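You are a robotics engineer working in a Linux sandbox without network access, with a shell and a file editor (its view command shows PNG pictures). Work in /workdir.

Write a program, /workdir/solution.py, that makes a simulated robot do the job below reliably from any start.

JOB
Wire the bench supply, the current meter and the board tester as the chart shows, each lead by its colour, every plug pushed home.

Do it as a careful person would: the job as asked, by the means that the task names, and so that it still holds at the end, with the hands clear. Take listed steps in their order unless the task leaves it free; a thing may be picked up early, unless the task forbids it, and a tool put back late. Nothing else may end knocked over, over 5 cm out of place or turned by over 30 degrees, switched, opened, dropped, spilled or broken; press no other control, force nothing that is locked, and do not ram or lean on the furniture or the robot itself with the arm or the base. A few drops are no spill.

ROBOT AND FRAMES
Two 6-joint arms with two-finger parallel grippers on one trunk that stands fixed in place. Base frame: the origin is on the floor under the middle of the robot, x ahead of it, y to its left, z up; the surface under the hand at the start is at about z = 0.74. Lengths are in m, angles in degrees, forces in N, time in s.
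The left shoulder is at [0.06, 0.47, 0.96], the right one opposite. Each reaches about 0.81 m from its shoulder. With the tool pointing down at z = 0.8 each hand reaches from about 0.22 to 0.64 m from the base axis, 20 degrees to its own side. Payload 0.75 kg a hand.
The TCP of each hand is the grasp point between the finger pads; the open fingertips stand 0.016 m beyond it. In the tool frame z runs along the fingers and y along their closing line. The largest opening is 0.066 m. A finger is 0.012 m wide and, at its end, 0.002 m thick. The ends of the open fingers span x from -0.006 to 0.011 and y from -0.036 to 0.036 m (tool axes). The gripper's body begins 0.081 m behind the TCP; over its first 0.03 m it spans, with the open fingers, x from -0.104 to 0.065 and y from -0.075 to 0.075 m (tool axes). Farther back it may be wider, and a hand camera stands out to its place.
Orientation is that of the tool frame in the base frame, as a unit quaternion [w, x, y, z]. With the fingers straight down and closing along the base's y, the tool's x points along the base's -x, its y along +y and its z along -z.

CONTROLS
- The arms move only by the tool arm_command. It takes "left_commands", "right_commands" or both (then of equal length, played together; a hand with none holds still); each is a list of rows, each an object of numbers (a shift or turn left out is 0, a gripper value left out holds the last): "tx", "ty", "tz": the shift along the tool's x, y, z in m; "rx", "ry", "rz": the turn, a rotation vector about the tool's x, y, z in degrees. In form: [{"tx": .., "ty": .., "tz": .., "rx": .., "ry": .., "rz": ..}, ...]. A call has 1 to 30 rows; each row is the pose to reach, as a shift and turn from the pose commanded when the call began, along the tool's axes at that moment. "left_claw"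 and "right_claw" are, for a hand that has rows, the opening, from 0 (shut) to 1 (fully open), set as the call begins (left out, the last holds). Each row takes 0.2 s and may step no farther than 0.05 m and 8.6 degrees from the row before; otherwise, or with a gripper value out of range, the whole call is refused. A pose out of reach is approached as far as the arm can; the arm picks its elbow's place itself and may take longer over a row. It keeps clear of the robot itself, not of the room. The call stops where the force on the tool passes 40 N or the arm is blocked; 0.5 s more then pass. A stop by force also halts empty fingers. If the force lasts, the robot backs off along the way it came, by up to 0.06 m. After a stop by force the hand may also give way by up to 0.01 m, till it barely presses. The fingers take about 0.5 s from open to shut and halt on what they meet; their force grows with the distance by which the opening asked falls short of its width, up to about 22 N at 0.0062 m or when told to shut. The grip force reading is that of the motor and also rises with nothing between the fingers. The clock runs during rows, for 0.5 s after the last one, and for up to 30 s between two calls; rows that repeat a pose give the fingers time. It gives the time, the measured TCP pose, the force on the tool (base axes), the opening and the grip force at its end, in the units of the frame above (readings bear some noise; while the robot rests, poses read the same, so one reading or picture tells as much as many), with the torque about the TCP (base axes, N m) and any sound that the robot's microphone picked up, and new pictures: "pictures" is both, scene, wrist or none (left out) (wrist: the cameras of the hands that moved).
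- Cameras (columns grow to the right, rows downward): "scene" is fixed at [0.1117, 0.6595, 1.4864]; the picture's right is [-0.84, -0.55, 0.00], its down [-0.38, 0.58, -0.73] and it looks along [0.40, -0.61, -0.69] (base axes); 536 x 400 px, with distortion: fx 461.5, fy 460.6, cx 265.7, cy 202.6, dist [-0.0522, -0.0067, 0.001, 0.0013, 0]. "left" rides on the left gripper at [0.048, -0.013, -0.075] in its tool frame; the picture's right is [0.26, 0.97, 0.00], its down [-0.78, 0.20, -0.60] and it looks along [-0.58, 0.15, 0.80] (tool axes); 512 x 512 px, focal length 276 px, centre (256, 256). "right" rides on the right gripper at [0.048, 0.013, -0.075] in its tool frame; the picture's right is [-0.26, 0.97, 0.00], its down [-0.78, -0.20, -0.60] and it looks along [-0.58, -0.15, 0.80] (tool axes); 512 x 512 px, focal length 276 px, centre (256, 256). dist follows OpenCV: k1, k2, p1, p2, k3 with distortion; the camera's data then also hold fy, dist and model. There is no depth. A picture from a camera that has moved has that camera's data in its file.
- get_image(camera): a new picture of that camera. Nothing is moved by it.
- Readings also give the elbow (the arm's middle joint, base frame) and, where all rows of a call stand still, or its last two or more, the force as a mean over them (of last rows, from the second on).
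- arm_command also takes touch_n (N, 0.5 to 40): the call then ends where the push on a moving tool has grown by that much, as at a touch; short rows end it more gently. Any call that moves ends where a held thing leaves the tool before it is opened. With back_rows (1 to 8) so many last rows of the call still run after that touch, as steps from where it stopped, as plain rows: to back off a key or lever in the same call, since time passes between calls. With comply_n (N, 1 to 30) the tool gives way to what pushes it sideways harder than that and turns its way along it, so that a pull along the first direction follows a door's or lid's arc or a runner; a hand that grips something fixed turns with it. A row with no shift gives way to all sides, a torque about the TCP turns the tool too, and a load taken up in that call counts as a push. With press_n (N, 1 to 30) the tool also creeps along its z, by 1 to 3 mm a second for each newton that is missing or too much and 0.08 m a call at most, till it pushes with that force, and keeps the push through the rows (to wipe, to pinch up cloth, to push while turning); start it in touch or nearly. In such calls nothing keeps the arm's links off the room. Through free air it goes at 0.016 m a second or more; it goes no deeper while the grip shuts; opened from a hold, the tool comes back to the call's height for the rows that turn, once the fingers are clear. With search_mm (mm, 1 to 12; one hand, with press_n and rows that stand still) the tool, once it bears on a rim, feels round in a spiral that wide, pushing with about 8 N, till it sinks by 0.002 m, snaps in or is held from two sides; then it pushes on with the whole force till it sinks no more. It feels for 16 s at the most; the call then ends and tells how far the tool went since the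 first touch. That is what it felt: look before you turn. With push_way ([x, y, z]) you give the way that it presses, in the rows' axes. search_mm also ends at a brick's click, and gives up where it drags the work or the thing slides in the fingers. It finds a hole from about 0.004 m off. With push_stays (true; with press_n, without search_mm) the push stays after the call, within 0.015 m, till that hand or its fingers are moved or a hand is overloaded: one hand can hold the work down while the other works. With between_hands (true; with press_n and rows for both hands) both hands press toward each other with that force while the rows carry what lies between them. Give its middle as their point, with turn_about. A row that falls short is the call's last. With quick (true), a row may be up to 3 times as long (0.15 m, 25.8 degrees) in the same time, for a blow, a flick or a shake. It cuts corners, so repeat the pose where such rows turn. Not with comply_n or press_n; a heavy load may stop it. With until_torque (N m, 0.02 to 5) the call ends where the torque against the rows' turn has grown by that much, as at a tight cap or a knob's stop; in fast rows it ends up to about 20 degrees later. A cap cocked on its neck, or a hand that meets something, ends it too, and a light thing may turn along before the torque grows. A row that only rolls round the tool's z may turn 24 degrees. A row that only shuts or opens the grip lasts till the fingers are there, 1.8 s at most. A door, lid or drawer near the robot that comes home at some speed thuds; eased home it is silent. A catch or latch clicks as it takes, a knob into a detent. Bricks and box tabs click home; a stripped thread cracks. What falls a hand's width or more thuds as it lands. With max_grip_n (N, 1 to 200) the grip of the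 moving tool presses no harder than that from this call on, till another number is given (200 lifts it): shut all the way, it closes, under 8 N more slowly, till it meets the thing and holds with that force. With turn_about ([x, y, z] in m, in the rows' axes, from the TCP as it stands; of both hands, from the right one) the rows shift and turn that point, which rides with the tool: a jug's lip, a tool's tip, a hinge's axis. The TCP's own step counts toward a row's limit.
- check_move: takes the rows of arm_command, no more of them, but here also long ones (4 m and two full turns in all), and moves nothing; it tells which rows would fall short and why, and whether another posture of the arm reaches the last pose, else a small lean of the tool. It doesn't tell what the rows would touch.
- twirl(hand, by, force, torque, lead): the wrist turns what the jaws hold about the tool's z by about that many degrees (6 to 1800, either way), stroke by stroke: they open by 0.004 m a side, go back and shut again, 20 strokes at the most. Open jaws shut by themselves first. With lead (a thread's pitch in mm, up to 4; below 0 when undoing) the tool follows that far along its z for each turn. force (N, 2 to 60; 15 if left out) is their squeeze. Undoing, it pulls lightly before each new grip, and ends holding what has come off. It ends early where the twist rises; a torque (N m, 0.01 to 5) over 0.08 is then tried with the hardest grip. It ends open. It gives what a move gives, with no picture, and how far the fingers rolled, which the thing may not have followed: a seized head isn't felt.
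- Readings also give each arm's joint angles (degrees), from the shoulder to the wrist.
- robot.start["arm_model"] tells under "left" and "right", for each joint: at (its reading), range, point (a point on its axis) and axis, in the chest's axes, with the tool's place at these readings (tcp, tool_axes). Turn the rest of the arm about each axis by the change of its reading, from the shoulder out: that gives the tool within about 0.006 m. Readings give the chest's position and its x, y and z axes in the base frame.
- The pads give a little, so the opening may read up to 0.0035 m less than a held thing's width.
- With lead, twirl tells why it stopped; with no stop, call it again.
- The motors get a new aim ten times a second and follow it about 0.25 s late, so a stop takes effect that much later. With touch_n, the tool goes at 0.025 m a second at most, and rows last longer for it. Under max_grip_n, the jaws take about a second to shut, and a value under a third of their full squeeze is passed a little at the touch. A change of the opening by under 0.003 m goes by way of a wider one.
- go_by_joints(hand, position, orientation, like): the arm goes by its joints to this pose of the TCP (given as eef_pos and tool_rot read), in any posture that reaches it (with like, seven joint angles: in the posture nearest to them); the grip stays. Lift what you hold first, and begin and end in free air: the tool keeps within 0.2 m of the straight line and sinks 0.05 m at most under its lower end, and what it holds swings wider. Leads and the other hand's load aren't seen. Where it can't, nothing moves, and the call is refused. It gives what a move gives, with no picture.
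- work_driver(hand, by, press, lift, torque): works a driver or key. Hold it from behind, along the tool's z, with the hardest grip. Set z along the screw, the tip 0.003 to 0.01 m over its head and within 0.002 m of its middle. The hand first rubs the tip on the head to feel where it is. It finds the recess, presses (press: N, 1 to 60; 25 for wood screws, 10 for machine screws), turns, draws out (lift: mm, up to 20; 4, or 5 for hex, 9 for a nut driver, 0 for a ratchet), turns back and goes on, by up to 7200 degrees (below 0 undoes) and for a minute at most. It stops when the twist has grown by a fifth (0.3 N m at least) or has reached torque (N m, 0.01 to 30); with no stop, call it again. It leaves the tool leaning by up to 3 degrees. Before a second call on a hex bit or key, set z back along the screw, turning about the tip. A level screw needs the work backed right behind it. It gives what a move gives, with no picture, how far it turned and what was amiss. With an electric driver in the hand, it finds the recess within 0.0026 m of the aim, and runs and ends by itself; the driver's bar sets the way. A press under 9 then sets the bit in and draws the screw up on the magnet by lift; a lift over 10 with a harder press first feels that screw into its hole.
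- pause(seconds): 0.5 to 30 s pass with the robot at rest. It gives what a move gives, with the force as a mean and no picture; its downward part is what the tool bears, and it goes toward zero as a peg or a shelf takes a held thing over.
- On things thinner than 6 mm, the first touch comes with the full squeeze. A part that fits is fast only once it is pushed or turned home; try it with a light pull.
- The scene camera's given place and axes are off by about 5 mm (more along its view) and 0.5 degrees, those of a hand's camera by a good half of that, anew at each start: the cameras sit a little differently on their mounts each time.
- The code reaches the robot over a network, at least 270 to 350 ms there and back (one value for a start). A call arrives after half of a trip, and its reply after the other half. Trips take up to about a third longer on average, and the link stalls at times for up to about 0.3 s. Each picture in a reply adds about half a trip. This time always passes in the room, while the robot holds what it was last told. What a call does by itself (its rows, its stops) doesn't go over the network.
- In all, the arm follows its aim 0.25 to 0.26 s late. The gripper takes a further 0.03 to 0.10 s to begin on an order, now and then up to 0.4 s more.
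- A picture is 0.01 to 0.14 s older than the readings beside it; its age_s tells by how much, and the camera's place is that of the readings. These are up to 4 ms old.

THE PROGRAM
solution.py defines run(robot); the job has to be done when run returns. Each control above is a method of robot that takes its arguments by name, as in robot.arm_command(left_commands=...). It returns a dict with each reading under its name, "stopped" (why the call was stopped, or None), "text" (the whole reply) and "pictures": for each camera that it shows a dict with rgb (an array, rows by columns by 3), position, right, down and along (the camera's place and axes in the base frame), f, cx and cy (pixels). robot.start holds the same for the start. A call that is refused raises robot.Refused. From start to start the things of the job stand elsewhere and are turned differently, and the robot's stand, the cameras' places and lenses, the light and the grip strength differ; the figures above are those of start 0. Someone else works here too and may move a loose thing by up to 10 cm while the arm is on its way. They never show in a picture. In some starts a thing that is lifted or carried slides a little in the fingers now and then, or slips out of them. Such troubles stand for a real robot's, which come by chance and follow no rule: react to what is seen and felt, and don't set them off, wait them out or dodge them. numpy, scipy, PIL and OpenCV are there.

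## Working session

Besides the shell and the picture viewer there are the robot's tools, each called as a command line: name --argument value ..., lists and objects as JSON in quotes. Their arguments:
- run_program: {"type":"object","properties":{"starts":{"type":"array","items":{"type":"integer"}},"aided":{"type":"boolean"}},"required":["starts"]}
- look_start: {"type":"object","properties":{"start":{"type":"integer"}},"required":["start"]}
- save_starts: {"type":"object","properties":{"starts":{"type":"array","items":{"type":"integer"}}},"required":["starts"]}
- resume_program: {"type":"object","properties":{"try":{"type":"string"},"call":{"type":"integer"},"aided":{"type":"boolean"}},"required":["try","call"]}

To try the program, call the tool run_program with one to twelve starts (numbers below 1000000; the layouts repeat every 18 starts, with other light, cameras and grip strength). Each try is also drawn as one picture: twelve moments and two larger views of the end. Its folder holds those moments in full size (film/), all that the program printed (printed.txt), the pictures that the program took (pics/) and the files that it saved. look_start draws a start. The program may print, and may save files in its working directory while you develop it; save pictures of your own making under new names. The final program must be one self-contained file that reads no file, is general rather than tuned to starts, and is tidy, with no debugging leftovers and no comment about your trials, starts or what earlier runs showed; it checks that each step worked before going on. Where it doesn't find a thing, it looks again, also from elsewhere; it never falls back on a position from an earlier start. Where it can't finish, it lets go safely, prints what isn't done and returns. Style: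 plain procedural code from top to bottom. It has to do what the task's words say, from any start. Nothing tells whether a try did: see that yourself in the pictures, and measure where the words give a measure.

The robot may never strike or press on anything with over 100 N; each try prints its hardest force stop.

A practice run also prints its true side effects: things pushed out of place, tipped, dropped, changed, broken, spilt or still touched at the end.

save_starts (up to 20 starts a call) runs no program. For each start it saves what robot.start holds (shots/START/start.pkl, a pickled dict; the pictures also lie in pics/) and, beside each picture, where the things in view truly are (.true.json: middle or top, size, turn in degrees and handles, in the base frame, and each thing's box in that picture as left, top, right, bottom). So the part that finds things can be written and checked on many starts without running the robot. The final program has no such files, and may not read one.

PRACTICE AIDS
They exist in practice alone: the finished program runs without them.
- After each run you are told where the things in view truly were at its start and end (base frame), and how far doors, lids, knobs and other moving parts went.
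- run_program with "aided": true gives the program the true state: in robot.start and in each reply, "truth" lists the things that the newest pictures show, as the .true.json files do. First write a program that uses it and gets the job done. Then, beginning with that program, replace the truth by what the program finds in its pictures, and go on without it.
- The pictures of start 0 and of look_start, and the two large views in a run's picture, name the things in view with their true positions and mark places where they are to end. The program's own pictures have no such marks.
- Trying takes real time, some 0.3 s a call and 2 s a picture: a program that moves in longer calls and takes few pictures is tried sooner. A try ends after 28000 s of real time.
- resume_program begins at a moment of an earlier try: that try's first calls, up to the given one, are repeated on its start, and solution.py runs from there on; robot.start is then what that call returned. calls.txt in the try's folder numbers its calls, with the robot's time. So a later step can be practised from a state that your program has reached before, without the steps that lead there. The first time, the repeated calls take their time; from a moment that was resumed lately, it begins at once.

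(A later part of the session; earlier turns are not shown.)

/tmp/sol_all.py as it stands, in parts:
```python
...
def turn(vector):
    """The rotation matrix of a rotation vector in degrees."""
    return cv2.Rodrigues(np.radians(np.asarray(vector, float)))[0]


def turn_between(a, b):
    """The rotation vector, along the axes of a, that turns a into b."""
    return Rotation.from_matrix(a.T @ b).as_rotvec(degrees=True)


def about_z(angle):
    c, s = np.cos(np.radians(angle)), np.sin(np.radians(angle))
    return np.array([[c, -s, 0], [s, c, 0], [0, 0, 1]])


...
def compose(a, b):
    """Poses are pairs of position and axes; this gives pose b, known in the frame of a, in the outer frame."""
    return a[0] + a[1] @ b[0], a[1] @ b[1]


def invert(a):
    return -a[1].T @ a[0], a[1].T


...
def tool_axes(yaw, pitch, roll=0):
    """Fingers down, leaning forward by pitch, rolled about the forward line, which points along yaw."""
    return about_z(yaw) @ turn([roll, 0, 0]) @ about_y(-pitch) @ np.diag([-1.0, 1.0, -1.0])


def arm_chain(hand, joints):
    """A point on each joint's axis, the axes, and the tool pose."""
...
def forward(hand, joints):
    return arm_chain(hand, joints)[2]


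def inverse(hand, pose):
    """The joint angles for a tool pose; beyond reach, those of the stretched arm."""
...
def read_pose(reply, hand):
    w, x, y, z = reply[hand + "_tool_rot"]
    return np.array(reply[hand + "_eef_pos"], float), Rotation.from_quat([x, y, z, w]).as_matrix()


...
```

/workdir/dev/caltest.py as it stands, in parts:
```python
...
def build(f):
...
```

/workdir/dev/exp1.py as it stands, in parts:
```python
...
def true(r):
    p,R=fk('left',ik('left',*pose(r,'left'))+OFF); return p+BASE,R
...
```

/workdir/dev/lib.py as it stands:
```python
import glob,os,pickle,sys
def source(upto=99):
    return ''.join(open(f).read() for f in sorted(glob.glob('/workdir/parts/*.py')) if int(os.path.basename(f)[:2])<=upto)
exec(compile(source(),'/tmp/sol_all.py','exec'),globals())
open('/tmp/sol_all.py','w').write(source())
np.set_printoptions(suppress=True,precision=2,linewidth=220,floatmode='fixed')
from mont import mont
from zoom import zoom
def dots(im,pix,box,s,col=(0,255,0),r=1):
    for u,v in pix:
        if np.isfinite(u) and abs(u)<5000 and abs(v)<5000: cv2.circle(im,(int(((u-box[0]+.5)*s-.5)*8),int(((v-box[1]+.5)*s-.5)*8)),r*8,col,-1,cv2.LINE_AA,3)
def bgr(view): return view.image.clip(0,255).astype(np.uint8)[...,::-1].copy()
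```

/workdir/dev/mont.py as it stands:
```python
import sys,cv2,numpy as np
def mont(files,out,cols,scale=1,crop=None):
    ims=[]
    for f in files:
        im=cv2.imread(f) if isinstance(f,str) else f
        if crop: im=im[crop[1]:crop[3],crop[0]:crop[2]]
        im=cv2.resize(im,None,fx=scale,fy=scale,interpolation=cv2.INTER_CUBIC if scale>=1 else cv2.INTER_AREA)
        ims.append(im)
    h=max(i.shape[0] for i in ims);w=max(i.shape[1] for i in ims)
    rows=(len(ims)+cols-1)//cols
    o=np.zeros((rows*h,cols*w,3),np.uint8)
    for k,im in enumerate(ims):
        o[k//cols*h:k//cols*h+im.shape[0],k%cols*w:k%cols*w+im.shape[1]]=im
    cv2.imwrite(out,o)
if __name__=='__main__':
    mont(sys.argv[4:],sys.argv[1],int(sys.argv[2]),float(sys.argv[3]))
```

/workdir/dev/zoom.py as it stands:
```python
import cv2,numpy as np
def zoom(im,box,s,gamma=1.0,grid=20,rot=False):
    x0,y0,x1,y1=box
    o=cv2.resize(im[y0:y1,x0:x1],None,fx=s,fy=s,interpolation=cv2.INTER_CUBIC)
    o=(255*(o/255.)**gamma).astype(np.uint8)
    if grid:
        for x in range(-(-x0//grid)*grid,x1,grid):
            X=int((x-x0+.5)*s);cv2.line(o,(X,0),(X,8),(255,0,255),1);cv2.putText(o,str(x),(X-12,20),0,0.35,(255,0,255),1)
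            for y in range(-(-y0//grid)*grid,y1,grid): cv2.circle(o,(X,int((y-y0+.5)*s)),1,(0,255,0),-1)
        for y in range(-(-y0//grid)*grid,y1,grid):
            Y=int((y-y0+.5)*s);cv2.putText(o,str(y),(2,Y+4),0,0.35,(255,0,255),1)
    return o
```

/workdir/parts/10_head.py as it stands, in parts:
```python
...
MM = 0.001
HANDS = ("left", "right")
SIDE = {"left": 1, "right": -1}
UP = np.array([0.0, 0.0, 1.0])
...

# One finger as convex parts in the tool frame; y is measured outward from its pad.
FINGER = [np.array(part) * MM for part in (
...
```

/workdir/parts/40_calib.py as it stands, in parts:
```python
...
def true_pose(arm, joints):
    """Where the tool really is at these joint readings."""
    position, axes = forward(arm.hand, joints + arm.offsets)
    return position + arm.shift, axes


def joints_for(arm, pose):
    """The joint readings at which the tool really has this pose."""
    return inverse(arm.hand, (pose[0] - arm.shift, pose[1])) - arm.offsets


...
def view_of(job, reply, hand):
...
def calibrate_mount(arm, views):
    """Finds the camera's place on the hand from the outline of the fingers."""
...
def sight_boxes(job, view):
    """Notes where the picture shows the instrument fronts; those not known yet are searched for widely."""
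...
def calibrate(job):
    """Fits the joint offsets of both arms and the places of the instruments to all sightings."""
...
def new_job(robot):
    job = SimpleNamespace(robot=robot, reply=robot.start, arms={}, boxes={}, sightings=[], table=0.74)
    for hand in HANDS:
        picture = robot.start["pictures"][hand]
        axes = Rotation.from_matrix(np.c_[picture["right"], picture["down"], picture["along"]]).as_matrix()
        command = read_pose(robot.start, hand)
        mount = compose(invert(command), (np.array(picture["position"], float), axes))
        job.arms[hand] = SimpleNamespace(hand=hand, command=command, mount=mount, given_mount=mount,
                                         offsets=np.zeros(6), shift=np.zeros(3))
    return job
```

View /workdir/v/a.png

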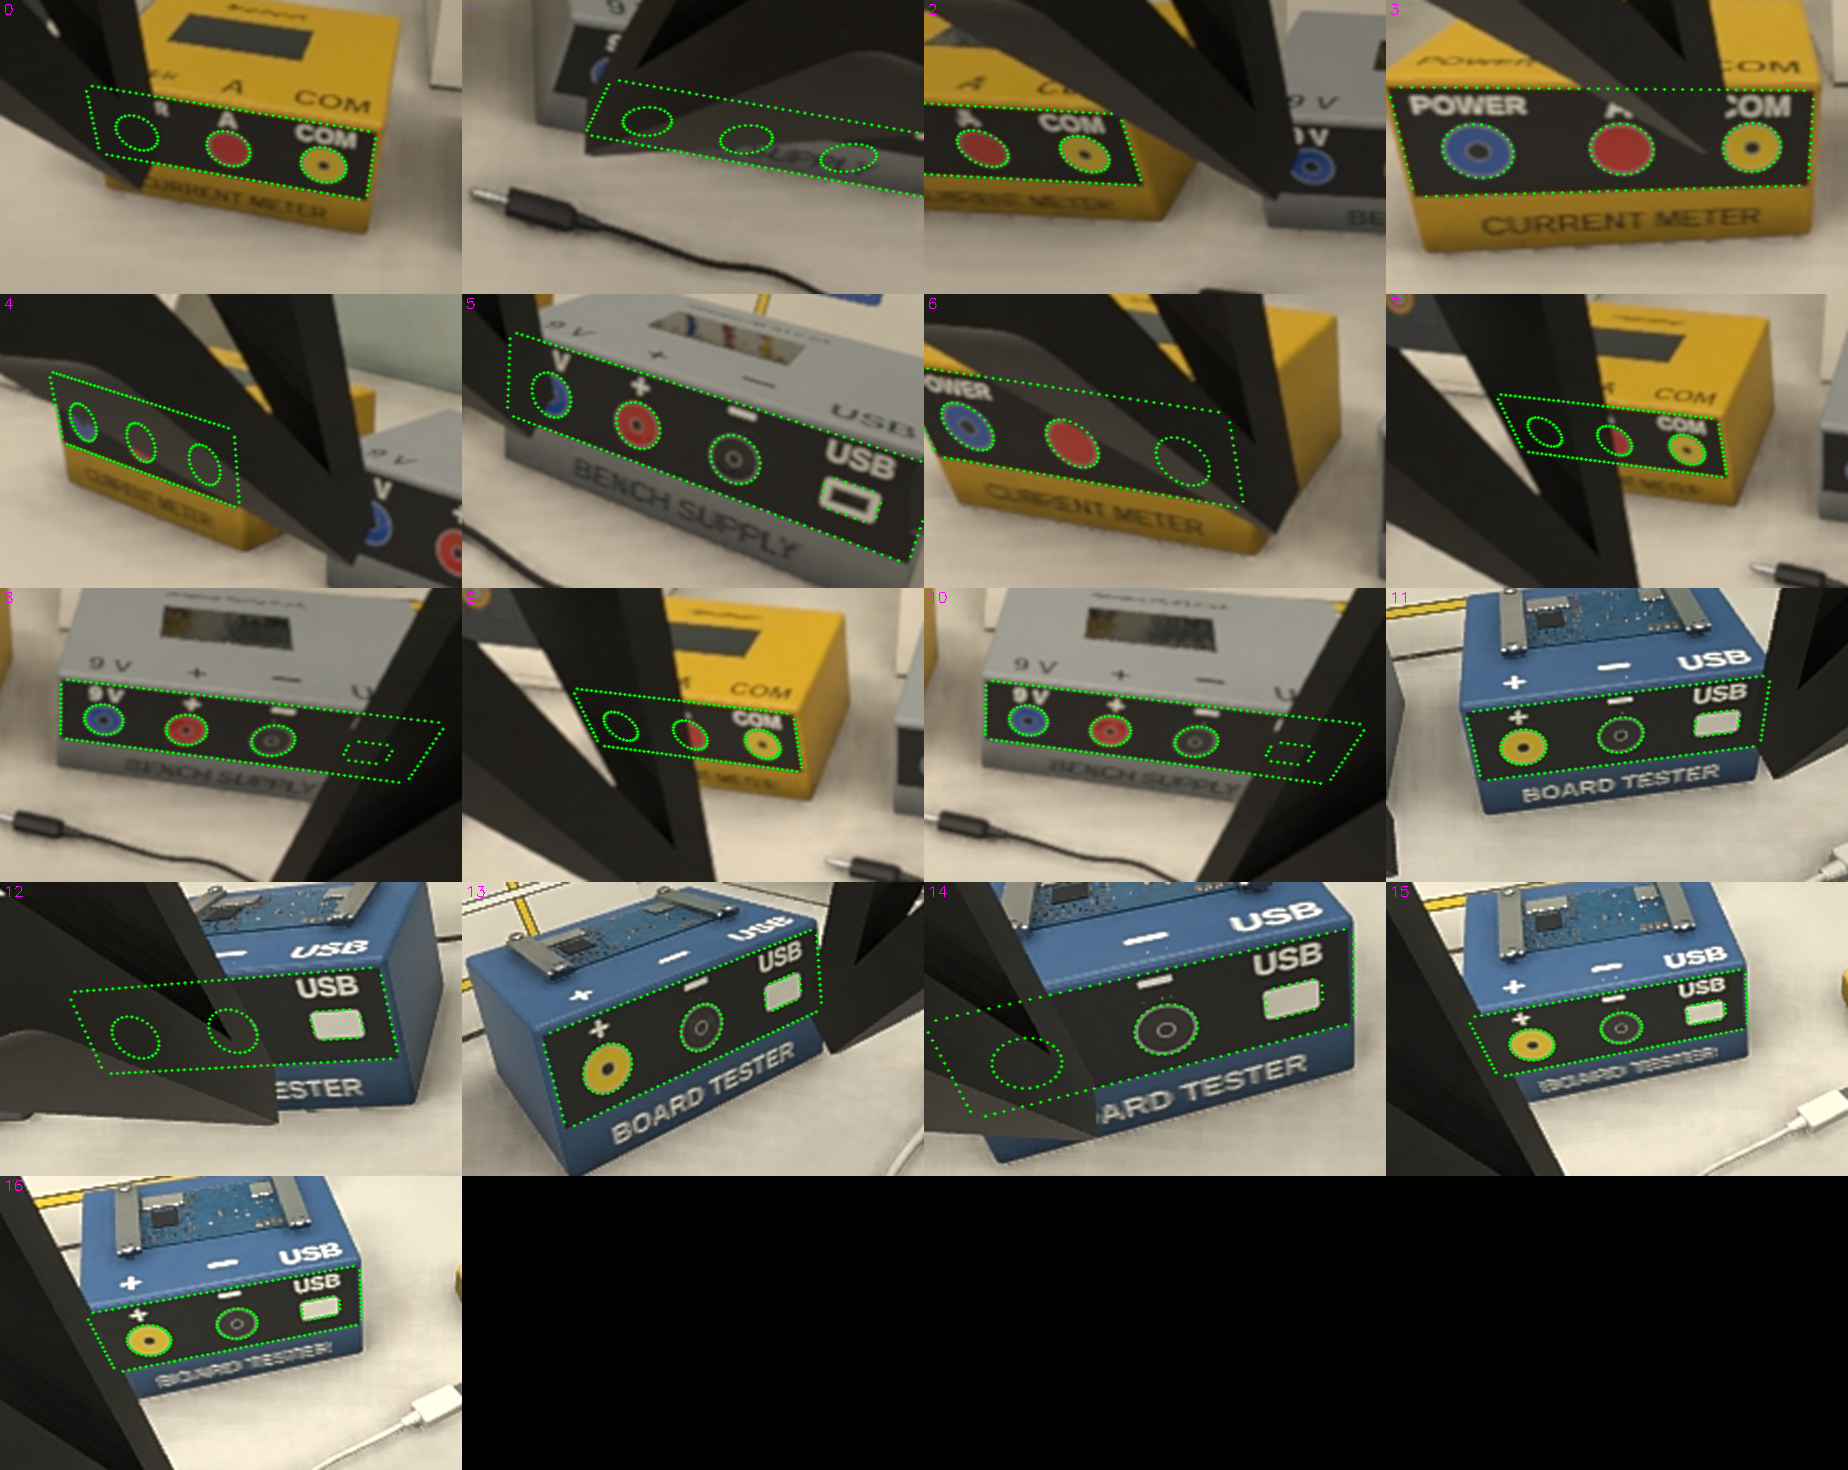

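```bash
cd /workdir; python3 - <<'E'
import sys; sys.path.insert(0,'dev')
from lib import *
rows=[]
for s,pts in {4:[(54,195),(414,398)],7:[(58,140),(143,398)],10:[(108,200),(142,398)],14:[(124,350),(464,183)],17:[(53,160),(253,398)]}.items():
    p=pickle.load(open(f'shots/{s}/start.pkl','rb'))['pictures']['scene']
    K=np.array([[p['f'],0,p['cx']],[0,p['fy'],p['cy']],[0,0,1]])
    n=cv2.undistortPoints(np.array(pts,float)[:,None],K,np.array(p['dist']))[:,0]
    R=np.c_[p['right'],p['down'],p['along']];c=np.array(p['position'])
    for d in np.c_[n,np.ones(2)]@R.T:
        print(s,c,[((c+d*(z-c[2])/d[2])[:2]*1000).round().tolist() for z in (0.78,0.80,0.83,0.86)])
        m=np.array([d[2],-d[0]]);m/=np.linalg.norm(m);rows.append(np.r_[m,m@c[[0,2]]])
rows=np.array(rows);x=np.linalg.lstsq(rows[:,:2],rows[:,2],rcond=None)[0];print(x*1000,(rows[:,:2]@x-rows[:,2])*1000)
import json,glob
P=[]
for s in range(18):
    T={}
    for f in glob.glob(f'shots/{s}/pics/*.true.json'):
        for t in json.load(open(f))['things']:
            if 'plug' in t['name']: T[(t['name'].split()[0],)+tuple(t['centre'][:2])]=(t['yaw'],t['centre'][2])
    print(s,' '.join(f"{k[0][:3]}({k[1]*1000:.0f},{k[2]*1000:.0f},{v[0]:.0f})" for k,v in sorted(T.items())))
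E
```

```text
4 [-0.21 -0.42  1.26] [[220.0, 577.0], [202.0, 536.0], [176.0, 473.0], [149.0, 411.0]]
4 [-0.21 -0.42  1.26] [[233.0, -263.0], [214.0, -270.0], [187.0, -280.0], [159.0, -290.0]]
7 [ 0.16 -0.78  1.38] [[84.0, 543.0], [86.0, 499.0], [90.0, 434.0], [94.0, 368.0]]
7 [ 0.16 -0.78  1.38] [[149.0, -371.0], [150.0, -384.0], [150.0, -404.0], [151.0, -424.0]]
10 [ 0.17 -0.66  1.37] [[173.0, 224.0], [173.0, 194.0], [173.0, 150.0], [172.0, 105.0]]
10 [ 0.17 -0.66  1.37] [[147.0, -275.0], [148.0, -288.0], [149.0, -308.0], [150.0, -327.0]]
14 [-0.24  0.53  1.22] [[241.0, 305.0], [220.0, 316.0], [187.0, 331.0], [154.0, 346.0]]
14 [-0.24  0.53  1.22] [[186.0, -512.0], [167.0, -465.0], [138.0, -395.0], [109.0, -324.0]]
17 [ 0.12 -0.21  1.74] [[141.0, 502.0], [141.0, 487.0], [140.0, 464.0], [139.0, 442.0]]
17 [ 0.12 -0.21  1.74] [[141.0, -153.0], [141.0, -154.0], [140.0, -156.0], [140.0, -158.0]]
[140.43 865.48] [  2.63  10.19 -45.09  10.85  31.92   9.86   5.43 -26.25  -1.16  -1.00]
0 bla(420,-250,-6) bla(456,92,-6) blu(250,-115,-7) blu(289,221,-7) red(361,-19,-12) red(435,317,-12) whi(344,-246,0) whi(344,91,0) yel(297,-174,-4) yel(327,293,-4)
1 bla(405,-367,-5) bla(433,-24,-5) blu(288,-89,2) blu(302,247,-1) red(360,91,4) red(373,-253,2) whi(336,-329,5) whi(388,-4,-30) yel(243,-359,-7) yel(286,102,0)
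2 bla(481,-193,-5) bla(512,150,-5) blu(314,214,3) blu(334,-123,3) red(402,-99,-2) red(414,246,-2) whi(360,68,8) whi(407,-266,8) yel(274,-72,-3) yel(303,395,-3)
3 bla(471,-163,-4) bla(493,180,-4) blu(353,17,-7) blu(393,352,-7) red(412,4,-11) red(476,343,-11) whi(369,-207,-2) whi(384,129,-4) yel(296,277,16) yel(425,-172,15)
4 bla(415,-140,-13) bla(495,195,-13) blu(324,346,3) blu(343,9,3) red(421,62,-14) red(504,397,-14) whi(379,113,2) whi(392,-224,2) yel(308,-50,0) yel(310,418,0)
5 bla(412,137,3) bla(433,-206,3) blu(281,-110,-7) blu(336,224,-10) red(371,-127,-5) red(428,211,-11) whi(338,38,6) whi(375,-298,6) yel(225,156,7) yel(283,-308,7)
6 bla(415,-185,-1) bla(421,159,-1) blu(338,156,7) blu(378,-179,7) red(457,27,-13) red(536,363,-13) whi(311,-330,-1) whi(318,8,-1) yel(294,276,-9)
7 bla(398,-336,-10) bla(457,4,-10) blu(267,-127,-9) blu(316,206,-8) red(394,299,0) red(396,-45,0) whi(325,-215,-14) whi(404,113,-14) yel(257,169,3) yel(281,-298,3)
8 bla(441,104,3) bla(457,-241,3) blu(266,-124,0) blu(273,210,-3) red(351,249,7) red(392,-93,7) whi(343,-185,-2) whi(354,152,-2) yel(266,-275,-7) yel(304,186,-4)
9 bla(329,178,15) bla(416,-156,15) blu(252,-159,-3) blu(258,181,0) red(372,-99,-1) red(392,245,-3) whi(275,-325,-13) whi(349,4,-13) yel(257,281,4) yel(286,-184,3)
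10 bla(387,-209,-6) bla(422,134,-2) blu(280,-51,-8) blu(328,284,-8) red(399,235,-1) red(435,-106,15) whi(270,-203,-6) whi(304,133,-6) yel(208,341,0) yel(210,-127,0)
11 bla(424,-326,-4) bla(449,18,-4) blu(260,-146,-7) blu(303,189,-7) red(385,-38,-4) red(406,306,-3) whi(391,-231,-3) whi(408,106,-3) yel(217,-303,-3) yel(242,164,-3)
12 bla(437,159,0) bla(471,-183,7) blu(347,-28,-2) blu(356,310,-2) red(359,-139,-4) red(386,204,-4) whi(417,-332,-7) whi(455,3,-6) yel(262,-221,-5) yel(306,245,-5)
13 bla(413,167,2) bla(428,-177,2) blu(288,293,10) blu(365,-33,21) red(383,-100,-5) red(416,242,-5) whi(339,-286,-1) whi(343,51,0) yel(219,-259,-4) yel(255,208,-4)
14 bla(369,-231,-9) bla(427,108,-5) blu(273,-161,-3) blu(278,176,-1) red(400,203,8) red(448,-138,8) whi(345,33,2) whi(357,-304,2) yel(306,242,-8)
15 bla(404,115,2) bla(427,-228,3) blu(220,-10,-34) blu(299,309,-2) red(377,-141,-10) red(446,195,-12) whi(319,11,9) whi(371,-322,9) yel(235,-289,-13) yel(339,167,-13)
16 bla(452,167,1) bla(460,-177,1) blu(286,-166,-13) blu(356,163,-10) red(390,-102,-5) red(420,241,-5) whi(344,11,3) whi(363,-326,3) yel(295,-251,-5) yel(308,216,-2)
17 bla(377,-147,-25) bla(442,187,-5) blu(281,55,-25) blu(308,378,17) red(340,376,8) red(387,35,8) whi(362,107,12) whi(436,-222,15) yel(249,373,15) yel(372,-78,15)
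```

```bash
cd /workdir
cat > parts/50_motion.py <<'E'


# ---------------------------------------------------------------- moving

def joints_now(job, hand):
    return inverse(hand, read_pose(job.reply, hand))


def pose_now(job, hand):
    return true_pose(job.arms[hand], joints_now(job, hand))


def gap_now(job, hand):
    return job.reply[hand + "_finger_gap"]


def reachable(joints):
    """Inside the joint ranges, and away from the stretched elbow and the straight wrist."""
    return bool(np.all(joints >= (-170, -98, 31, -150, 8, -168)) and np.all(joints <= (170, 66, 172, 150, 120, 168)))


def with_position(hand, joints, position):
    """The same wrist angles, with the first three joints changed so that the tool is at position."""
    joints = joints.copy()
    for _ in range(4):
        points, axes, pose = arm_chain(hand, joints)
        step = np.linalg.lstsq(np.cross(axes[:3], pose[0] - points[:3]).T, position - pose[0], rcond=None)[0]
        joints[:3] += np.clip(np.degrees(step), -15, 15)
    return joints


def glide(hand, start, goal, stride=0.035):
    """Joint angles for the rows of a straight, eased move; the wrist joints turn evenly."""
    begin, end = forward(hand, start), forward(hand, goal)
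    sweep = max(np.linalg.norm(turn_between(begin[1], end[1])), np.abs(goal - start).max())
    count = int(np.ceil(1.3 * max(np.linalg.norm(end[0] - begin[0]) / stride, sweep / 6, 0.1)))
    shares = np.arange(1, count + 1) / count
    shares -= 0.3 * np.sin(2 * np.pi * shares) / (2 * np.pi)
    return [with_position(hand, start + share * (goal - start), begin[0] + share * (end[0] - begin[0]))
            for share in shares]


def take_aim(job, hand, rise):
    """Rows count from the last command, which is unknown at first and after a stop: this sets a known one."""
    position, axes = read_pose(job.reply, hand)
    position = position + rise * UP
    x, y, z, w = Rotation.from_matrix(axes).as_quat()
    arm = job.arms[hand]
    try:
        job.reply = job.robot.go_by_joints(hand=hand, position=position.tolist(), orientation=[w, x, y, z],
                                           like=job.reply[hand + "_joint angles"])
        arm.aim, arm.aim_known = inverse(hand, (position, axes)), not job.reply["stopped"]
    except job.robot.Refused:
        arm.aim = joints_now(job, hand)


def send(job, hand, path, gap=None, picture=False):
    """Plays the rows that lead through these joint angles; tells whether they ran to their end."""
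    arm = job.arms[hand]
    poses = [forward(hand, arm.aim)]
    for joints in path:
        pose, last = forward(hand, joints), poses[-1]
        shift, twist = pose[0] - last[0], turn_between(last[1], pose[1])
        count = int(max(np.linalg.norm(shift) / 0.045, np.linalg.norm(twist) / 8)) + 1
        poses += [(last[0] + shift * k / count, last[1] @ turn(twist * k / count)) for k in range(1, count + 1)]
    while len(poses) > 1:
        origin, rows = poses[0], []
        for position, axes in poses[1:31]:
            twist = turn_between(origin[1], axes)
            rows.append(dict(zip(("tx", "ty", "tz", "rx", "ry", "rz"),
                                 np.r_[origin[1].T @ (position - origin[0]), twist].tolist())))
            if np.linalg.norm(twist) > 120:
                break
        poses = poses[len(rows):]
        order = {hand + "_commands": rows, "pictures": "wrist" if picture and len(poses) == 1 else "none"}
        if gap is not None:
            order[hand + "_claw"] = min(1.0, gap / OPEN_GAP)
        job.reply = job.robot.arm_command(**order)
        if job.reply["stopped"]:
            arm.aim, arm.aim_known = joints_now(job, hand), False
            return False
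    arm.aim = path[-1]
    return True


def aim_for(job, hand, goal):
    """The joint angles to command so that the joints, with their friction, come to rest at goal."""
    now = joints_now(job, hand)
    lead = np.clip(job.arms[hand].aim - now, 1.6 * SLACK_BELOW - 0.2, SLACK_ABOVE + 0.3)
    lead = np.where(goal > now + 0.03, np.maximum(lead, SLACK_ABOVE), lead)
    lead = np.where(goal < now - 0.03, np.minimum(lead, SLACK_BELOW), lead)
    return goal + lead * [1, 1, 1, 0, 0, 0]


def go(job, hand, pose, gap=None, picture=False, stride=0.035):
    """A straight move to a true pose of the tool."""
    arm = job.arms[hand]
    path = glide(hand, arm.aim, aim_for(job, hand, joints_for(arm, pose)), stride)
    return send(job, hand, path + path[-1:] * (2 if picture else 0), gap, picture)


def settle(job, hand, position, tolerance, tries=4):
    """Nudges the first three joints till the tool is at position."""
    arm = job.arms[hand]
    for _ in range(tries):
        if np.linalg.norm(pose_now(job, hand)[0] - position) < tolerance:
            break
        goal = with_position(hand, joints_now(job, hand) + arm.offsets, position - arm.shift) - arm.offsets
        if not send(job, hand, [np.r_[aim_for(job, hand, goal)[:3], arm.aim[3:]]] * 2):
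            break


def look(job, hand):
    """The newest picture of this hand's camera; one is taken if the last reply holds none."""
    if hand not in job.reply.get("pictures", {}):
        send(job, hand, [job.arms[hand].aim], picture=True)
    return view_of(job, job.reply, hand)
E
python3 - <<'E'
s=open('/workdir/parts/10_head.py').read()
s=s.replace("# One finger as","""# The arms: the widest grip, and by how much each joint's aim must lie below or above it to move it.
OPEN_GAP = 66 * MM
SLACK_BELOW = np.array([-0.05, -0.9, 0.0, 0, 0, 0])
SLACK_ABOVE = np.array([0.05, 0.2, 0.3, 0, 0, 0])

# One finger as""")
open('/workdir/parts/10_head.py','w').write(s)
s=open('/workdir/parts/40_calib.py').read()
s=s.replace('''        command = read_pose(robot.start, hand)
        mount = compose(invert(command), (np.array(picture["position"], float), axes))
        job.arms[hand] = SimpleNamespace(hand=hand, command=command, mount=mount, given_mount=mount,
                                         offsets=np.zeros(6), shift=np.zeros(3))''','''        pose = read_pose(robot.start, hand)
        mount = compose(invert(pose), (np.array(picture["position"], float), axes))
        job.arms[hand] = SimpleNamespace(hand=hand, aim=inverse(hand, pose), aim_known=False, mount=mount,
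                                         given_mount=mount, offsets=np.zeros(6), shift=np.zeros(3))''')
open('/workdir/parts/40_calib.py','w').write(s)
E
cat > dev/wrap.py <<'E'


# ---- dev wrapper
import pickle as _pickle, traceback as _traceback
class _Tap:
    def __init__(s, robot):
        s._r = robot; s.start = robot.start; s.Refused = robot.Refused; s.log = [dict(robot.start, call=('start', {}))]; s.tag=''
    def __getattr__(s, name):
        f = getattr(s._r, name)
        def g(**kw):
            r = f(**kw)
            e = dict(r, call=(name, kw), tag=s.tag)
            e['pictures'] = {k: dict(p, rgb=cv2.imencode('.png', p['rgb'])[1]) for k, p in r.get('pictures', {}).items()}
            if len(s.log) > 1 and _JOB: s.log[-1]['aim'] = {h: a.aim.copy() for h, a in _JOB[0].arms.items()}
            s.log.append(e)
            return r
        return g
_JOB = []
_run, _new_job = run, new_job
def new_job(robot):
    _JOB[:] = [_new_job(robot)]
    return _JOB[0]
def run(robot):
    tap = _Tap(robot)
    try:
        _run(tap)
    except Exception:
        print(_traceback.format_exc()[-1500:])
    finally:
        if _JOB: tap.log[-1]['aim'] = {h: a.aim.copy() for h, a in _JOB[0].arms.items()}
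        _pickle.dump(tap.log, open('log.pkl', 'wb'))
E
cat > dev/build.py <<'E'
"""build.py [final | script.py]: writes solution.py"""
import glob,sys
s=''.join(open(f).read() for f in sorted(glob.glob('/workdir/parts/*.py')))
if sys.argv[1:]!=['final']:
    for f in sys.argv[1:]: s+='\n\n'+open(f).read()
    s+=open('/workdir/dev/wrap.py').read()
compile(s,'solution.py','exec')
open('/workdir/solution.py','w').write(s)
E
cat >> dev/lib.py <<'E'
def load(run):
    L=pickle.load(open(f'/workdir/runs/{run}/log.pkl','rb'))
    for r in L:
        for p in r.get('pictures',{}).values():
            if p['rgb'].ndim<3: p['rgb']=cv2.imdecode(p['rgb'],1)
    return L
E
cat > dev/x_calib.py <<'E'
def run(robot):
    job=new_job(robot)
    for h in HANDS:
        take_aim(job,h,0.0)
        go(job,h,(np.array([.28,.38*SIDE[h],1.0]),tool_axes(0,0)),OPEN_GAP)
    for h in HANDS:
        s=SIDE[h];arm=job.arms[h];V=[]
        for x,y,z,yaw,pitch in ((.36,.16,.93,10,35),(.38,.02,.92,-5,35)):
            go(job,h,(np.array([x,y*s,z]),tool_axes(yaw*s,pitch)),picture=True);V.append(look(job,h))
        print(h,calibrate_mount(arm,V))
        for v in V: sight_boxes(job,v);calibrate(job)
        print({n:(b[0]*1000).round(1).tolist() for n,b in job.boxes.items()})
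        own='meter' if s>0 else 'tester'
        for name,dy,back,up,yaw,pitch,roll in ((own,.03,.07,.02,0,30,0),(own,-.03,.05,.0,0,30,0),(own,0,.07,.06,0,0,0),(own,0,.08,.05,50,20,0),(own,0,.08,.05,-50,30,0),(own,0,.09,.02,0,20,20),(own,0,.15,.02,0,35,0),(own,0,.10,.08,-75,10,0),
              ('supply',.06,.07,.02,0,30,0),('supply',.02,.05,.0,0,30,0),('supply',.0,.08,.02,-45,30,0),('supply',.06,.12,.06,30,10,0),('supply',.04,.1,.03,0,20,-20),('supply',.0,.16,.03,0,35,0),('supply',.05,.12,.10,-75,20,0)):
            if name not in job.boxes: continue
            R=tool_axes(yaw*s,pitch,roll*s)
            p=job.boxes[name][0]+[0,dy*s,up]-about_z(yaw*s)[:,0]*back
            p[0]=min(p[0],job.boxes[name][0][0]-(.05 if yaw==0 else .075))
            for _ in range(8):
                if joints_for(arm,(p,R))[2]>36: break
                p=p+[-.005,.01*s,0]
            q=joints_for(arm,(p,R));path=glide(h,arm.aim,q)
            if not all(reachable(k) for k in path): print('skip',name,yaw,pitch,q.round());continue
            go(job,h,(p,R),picture=True);sight_boxes(job,look(job,h));calibrate(job)
        go(job,h,(np.array([.33,.2*s,.95]),tool_axes(0,0)))
        for x,y,z,yaw in ((.33,.2,.93,-90),(.27,.25,1.0,-120),(.40,.1,.88,-130)):
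            robot.tag='platform';go(job,h,(np.array([x,y*s,z]),tool_axes(yaw*s,10)),picture=True)
        robot.tag=''
        go(job,h,(np.array([.28,.38*s,1.0]),tool_axes(0,0)))
    print(len(job.sightings),{n:(b[0]*1000).round(1).tolist() for n,b in job.boxes.items()})
    h='left';o=forward(h,job.arms[h].aim)
    for x in (.14,.18,.22,.26):
      for y in (.0,.3):
        R=tool_axes(-90,0);rows=[]
        for z in (1.0,.92,.88,.84,.80,.76):
            rows.append(dict(zip(("tx", "ty", "tz", "rx", "ry", "rz"),np.r_[o[1].T@([x,y,z]-o[0]),turn_between(o[1],R)].tolist())))
        print(x,y,robot.check_move(left_commands=rows)['text'][:260].replace('\n',' '))
E
python3 dev/build.py dev/x_calib.py
```

```text
(no output)
```

run_program --starts '[0,4,10]'

```text
start 0: the program ran to its end; ended at 253 s after 67 calls; force stops 0; side effects: none; picture: runs/013_start0/film.png
truly, at the start (base frame, m): yellow patch lead middle [0.312, 0.059, 0.742]; yellow patch plug middle [0.327, 0.293, 0.746], turned -4.0 degrees; yellow patch plug middle [0.297, -0.174, 0.746], turned -4.0 degrees; blue patch lead middle [0.269, 0.053, 0.743]; blue patch plug middle [0.289, 0.221, 0.746], turned -7.0 degrees; blue patch plug middle [0.25, -0.115, 0.746], turned -7.0 degrees; white patch lead middle [0.344, -0.078, 0.742]; white patch plug middle [0.344, 0.091, 0.744], turned 0.0 degrees; white patch plug middle [0.344, -0.246, 0.744], turned 0.0 degrees; red patch lead middle [0.398, 0.149, 0.743]; red patch plug middle [0.435, 0.317, 0.746], turned -12.0 degrees; red patch plug middle [0.361, -0.019, 0.746], turned -12.0 degrees; black patch lead middle [0.438, -0.079, 0.743]; black patch plug middle [0.456, 0.092, 0.746], turned -6.0 degrees; black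 patch plug middle [0.42, -0.25, 0.746], turned -6.0 degrees; black spacer middle [0.253, -0.353, 0.757], turned -90.0 degrees
truly, at the end (base frame, m): yellow patch lead middle [0.312, 0.059, 0.742]; yellow patch plug middle [0.327, 0.293, 0.746], turned -4.0 degrees; yellow patch plug middle [0.297, -0.174, 0.746], turned -4.0 degrees; blue patch lead middle [0.269, 0.053, 0.743]; blue patch plug middle [0.289, 0.221, 0.746], turned -7.0 degrees; blue patch plug middle [0.25, -0.115, 0.746], turned -7.0 degrees; white patch lead middle [0.344, -0.078, 0.742]; white patch plug middle [0.344, 0.091, 0.744], turned 0.0 degrees; white patch plug middle [0.344, -0.246, 0.744], turned 0.0 degrees; red patch lead middle [0.398, 0.149, 0.743]; red patch plug middle [0.435, 0.317, 0.746], turned -12.0 degrees; red patch plug middle [0.361, -0.019, 0.746], turned -12.0 degrees; black patch lead middle [0.438, -0.079, 0.743]; black patch plug middle [0.456, 0.092, 0.746], turned -6.0 degrees; black patch plug middle [0.42, -0.25, 0.746], turned -6.0 degrees; reel spindle middle [0.275, -0.395, 0.776], turned -90.0 degrees
left True
{'meter': [501.5, 259.5, 786.2], 'supply': [503.5, 44.8, 786.2], 'tester': [506.4, -169.9, 786.2]}
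right True
{'meter': [495.9, 251.2, 788.0], 'supply': [493.8, 36.3, 788.0], 'tester': [492.8, -178.2, 788.0]}
40 {'meter': [495.1, 251.1, 789.0], 'supply': [492.1, 36.2, 789.0], 'tester': [490.9, -178.9, 789.0]}
0.14 0.0 left hand would fall short: row 4, 5, 6 (row 4: the arm would meet the robot's body; short by 0.013 m and 0.0 degrees; no clear posture reaches the last pose from here)
0.14 0.3 left hand would fall short: row 4, 5, 6 (row 4: the arm would meet the robot's body; short by 0.013 m and 0.0 degrees; no clear posture reaches the last pose from here)
0.18 0.0 left hand would fall short: row 4, 5, 6 (row 4: the arm would meet the robot's body; short by 0.013 m and 0.0 degrees; no clear posture reaches the last pose from here)
0.18 0.3 left hand would fall short: row 4, 5, 6 (row 4: the arm would meet the robot's body; short by 0.013 m and 0.0 degrees; no clear posture reaches the last pose from here)
0.22 0.0 left hand would fall short: row 5, 6 (row 5: the arm would meet the robot's body; short by 0.032 m and 0.0 degrees; no clear posture reaches the last pose from here; it does with the tool turned by [0.0, 30.0, 0.0] degrees about the base axes)
0.22 0.3 left hand would fall short: row 5, 6 (row 5: the arm would meet the robot's body; short by 0.033 m and 0.0 degrees; no clear posture reaches the last pose from here; it does with the tool turned by [0.0, 30.0, 0.0] degrees about the base axes)
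0.26 0.0 every row is in reach
0.26 0.3 every row is in reach

start 4: the program ran to its end; ended at 247 s after 65 calls; force stops 0; side effects: none; picture: runs/013_start4/film.png
truly, at the start (base frame, m): yellow patch lead middle [0.309, 0.184, 0.742]; yellow patch plug middle [0.31, 0.418, 0.746], turned 0.0 degrees; yellow patch plug middle [0.308, -0.05, 0.746], turned 0.0 degrees; blue patch lead middle [0.334, 0.177, 0.743]; blue patch plug middle [0.324, 0.346, 0.746], turned 3.0 degrees; blue patch plug middle [0.343, 0.009, 0.746], turned 3.0 degrees; white patch lead middle [0.386, -0.056, 0.742]; white patch plug middle [0.379, 0.113, 0.744], turned 2.0 degrees; white patch plug middle [0.392, -0.224, 0.744], turned 2.0 degrees; red patch lead middle [0.463, 0.229, 0.743]; red patch plug middle [0.504, 0.397, 0.746], turned -14.0 degrees; red patch plug middle [0.421, 0.062, 0.746], turned -14.0 degrees; black patch lead middle [0.455, 0.027, 0.743]; black patch plug middle [0.495, 0.195, 0.746], turned -13.0 degrees; black patch plug middle [0.415, -0.14, 0.746], turned -13.0 degrees; black spacer middle [0.303, -0.303, 0.757], turned -90.0 degrees
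truly, at the end (base frame, m): yellow patch lead middle [0.309, 0.184, 0.742]; yellow patch plug middle [0.31, 0.418, 0.746], turned 0.0 degrees; yellow patch plug middle [0.308, -0.05, 0.746], turned 0.0 degrees; blue patch lead middle [0.334, 0.177, 0.743]; blue patch plug middle [0.324, 0.346, 0.746], turned 3.0 degrees; blue patch plug middle [0.343, 0.009, 0.746], turned 3.0 degrees; white patch lead middle [0.386, -0.056, 0.742]; white patch plug middle [0.379, 0.113, 0.744], turned 2.0 degrees; white patch plug middle [0.392, -0.224, 0.744], turned 2.0 degrees; red patch lead middle [0.463, 0.229, 0.743]; red patch plug middle [0.504, 0.397, 0.746], turned -14.0 degrees; red patch plug middle [0.421, 0.062, 0.746], turned -14.0 degrees; black patch lead middle [0.452, 0.026, 0.743]; black patch plug middle [0.494, 0.192, 0.746], turned -17.0 degrees; black patch plug middle [0.415, -0.141, 0.746], turned -14.0 degrees; reel spindle middle [0.325, -0.345, 0.776], turned -90.0 degrees
left True
{'meter': [542.5, 310.7, 785.2], 'supply': [544.6, 96.1, 785.2], 'tester': [547.5, -118.7, 785.2]}
right True
{'meter': [542.8, 302.2, 790.3], 'supply': [541.3, 87.1, 790.3], 'tester': [541.2, -127.6, 790.3]}
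35 {'meter': [542.9, 304.9, 790.0], 'supply': [541.2, 89.7, 790.0], 'tester': [541.1, -125.0, 790.0]}
0.14 0.0 left hand would fall short: row 4, 5, 6 (row 4: the arm would meet the robot's body; short by 0.014 m and 0.0 degrees; no clear posture reaches the last pose from here)
0.14 0.3 left hand would fall short: row 4, 5, 6 (row 4: the arm would meet the robot's body; short by 0.013 m and 0.0 degrees; no clear posture reaches the last pose from here)
0.18 0.0 left hand would fall short: row 4, 5, 6 (row 4: the arm would meet the robot's body; short by 0.013 m and 0.0 degrees; no clear posture reaches the last pose from here)
0.18 0.3 left hand would fall short: row 4, 5, 6 (row 4: the arm would meet the robot's body; short by 0.013 m and 0.0 degrees; no clear posture reaches the last pose from here)
0.22 0.0 left hand would fall short: row 5, 6 (row 5: the arm would meet the robot's body; short by 0.033 m and 0.0 degrees; no clear posture reaches the last pose from here; it does with the tool turned by [0.0, 30.0, 0.0] degrees about the base axes)
0.22 0.3 left hand would fall short: row 5, 6 (row 5: the arm would meet the robot's body; short by 0.033 m and 0.0 degrees; no clear posture reaches the last pose from here; it does with the tool turned by [0.0, 30.0, 0.0] degrees about the base axes)
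0.26 0.0 every row is in reach
0.26 0.3 every row is in reach

start 10: the program ran to its end; ended at 276 s after 68 calls; force stops 0; side effects: none; picture: runs/013_start10/film.png
truly, at the start (base frame, m): yellow patch lead middle [0.209, 0.108, 0.742]; yellow patch plug middle [0.208, 0.341, 0.746], turned 0.0 degrees; yellow patch plug middle [0.21, -0.127, 0.746], turned 0.0 degrees; blue patch lead middle [0.319, 0.114, 0.743]; blue patch plug middle [0.328, 0.284, 0.746], turned -8.0 degrees; blue patch plug middle [0.28, -0.051, 0.746], turned -8.0 degrees; white patch lead middle [0.287, -0.035, 0.742]; white patch plug middle [0.304, 0.133, 0.744], turned -6.0 degrees; white patch plug middle [0.27, -0.203, 0.744], turned -6.0 degrees; red patch lead middle [0.405, 0.063, 0.743]; red patch plug middle [0.399, 0.235, 0.746], turned -1.0 degrees; red patch plug middle [0.435, -0.106, 0.746], turned 15.0 degrees; black patch lead middle [0.406, -0.038, 0.744]; black patch plug middle [0.422, 0.134, 0.746], turned -2.0 degrees; black patch plug middle [0.387, -0.209, 0.746], turned -6.0 degrees; scrap tray middle [0.385, 0.4, 0.749], turned -90.0 degrees
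truly, at the end (base frame, m): yellow patch lead middle [0.209, 0.108, 0.742]; yellow patch plug middle [0.21, -0.127, 0.746], turned 0.0 degrees; blue patch lead middle [0.319, 0.114, 0.743]; blue patch plug middle [0.28, -0.051, 0.746], turned -8.0 degrees; white patch lead middle [0.287, -0.035, 0.742]; white patch plug middle [0.304, 0.133, 0.744], turned -6.0 degrees; white patch plug middle [0.27, -0.203, 0.744], turned -6.0 degrees; red patch lead middle [0.405, 0.063, 0.743]; red patch plug middle [0.435, -0.106, 0.746], turned 15.0 degrees; black patch lead middle [0.406, -0.038, 0.744]; black patch plug middle [0.422, 0.134, 0.746], turned -2.0 degrees; black patch plug middle [0.387, -0.209, 0.746], turned -6.0 degrees; reel spindle middle [0.275, -0.445, 0.776], turned -90.0 degrees; black spacer middle [0.299, -0.403, 0.757], turned -90.0 degrees; black spacer middle [0.253, -0.403, 0.757], turned -90.0 degrees; red toe clamp middle [0.345, -0.406, 0.757], turned -90.0 degrees
left True
{'meter': [493.6, 198.3, 788.7], 'supply': [491.3, -16.0, 788.7]}
right True
{'meter': [490.4, 201.5, 788.0], 'supply': [489.6, -13.4, 788.0], 'tester': [489.2, -227.5, 788.0]}
37 {'meter': [490.0, 202.4, 787.8], 'supply': [488.8, -12.4, 787.8], 'tester': [489.1, -227.1, 787.8]}
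0.14 0.0 left hand would fall short: row 4, 5, 6 (row 4: the arm would meet the robot's body; short by 0.013 m and 0.0 degrees; no clear posture reaches the last pose from here)
0.14 0.3 left hand would fall short: row 4, 5, 6 (row 4: the arm would meet the robot's body; short by 0.013 m and 0.0 degrees; no clear posture reaches the last pose from here)
0.18 0.0 left hand would fall short: row 4, 5, 6 (row 4: the arm would meet the robot's body; short by 0.013 m and 0.0 degrees; no clear posture reaches the last pose from here)
0.18 0.3 left hand would fall short: row 4, 5, 6 (row 4: the arm would meet the robot's body; short by 0.013 m and 0.0 degrees; no clear posture reaches the last pose from here)
0.22 0.0 left hand would fall short: row 5, 6 (row 5: the arm would meet the robot's body; short by 0.032 m and 0.0 degrees; no clear posture reaches the last pose from here; it does with the tool turned by [0.0, 30.0, 0.0] degrees about the base axes)
0.22 0.3 left hand would fall short: row 5, 6 (row 5: the arm would meet the robot's body; short by 0.032 m and 0.0 degrees; no clear posture reaches the last pose from here; it does with the tool turned by [0.0, 30.0, 0.0] degrees about the base axes)
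0.26 0.0 every row is in reach
0.26 0.3 every row is in reach
```

```bash
cd /workdir; cat runs/013_start0/printed.txt | cut -c1-330
```

```text
left True
{'meter': [501.5, 259.5, 786.2], 'supply': [503.5, 44.8, 786.2], 'tester': [506.4, -169.9, 786.2]}
right True
{'meter': [495.9, 251.2, 788.0], 'supply': [493.8, 36.3, 788.0], 'tester': [492.8, -178.2, 788.0]}
40 {'meter': [495.1, 251.1, 789.0], 'supply': [492.1, 36.2, 789.0], 'tester': [490.9, -178.9, 789.0]}
0.14 0.0 left hand would fall short: row 4, 5, 6 (row 4: the arm would meet the robot's body; short by 0.013 m and 0.0 degrees; no clear posture reaches the last pose from here)
0.14 0.3 left hand would fall short: row 4, 5, 6 (row 4: the arm would meet the robot's body; short by 0.013 m and 0.0 degrees; no clear posture reaches the last pose from here)
0.18 0.0 left hand would fall short: row 4, 5, 6 (row 4: the arm would meet the robot's body; short by 0.013 m and 0.0 degrees; no clear posture reaches the last pose from here)
0.18 0.3 left hand would fall short: row 4, 5, 6 (row 4: the arm would meet the robot's body; short by 0.013 m and 0.0 degrees; no clear posture reaches the last pose from here)
0.22 0.0 left hand would fall short: row 5, 6 (row 5: the arm would meet the robot's body; short by 0.032 m and 0.0 degrees; no clear posture reaches the last pose from here; it does with the tool turned by [0.0, 30.0, 0.0] degrees about the base axes)
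0.22 0.3 left hand would fall short: row 5, 6 (row 5: the arm would meet the robot's body; short by 0.033 m and 0.0 degrees; no clear posture reaches the last pose from here; it does with the tool turned by [0.0, 30.0, 0.0] degrees about the base axes)
0.26 0.0 every row is in reach
0.26 0.3 every row is in reach
```

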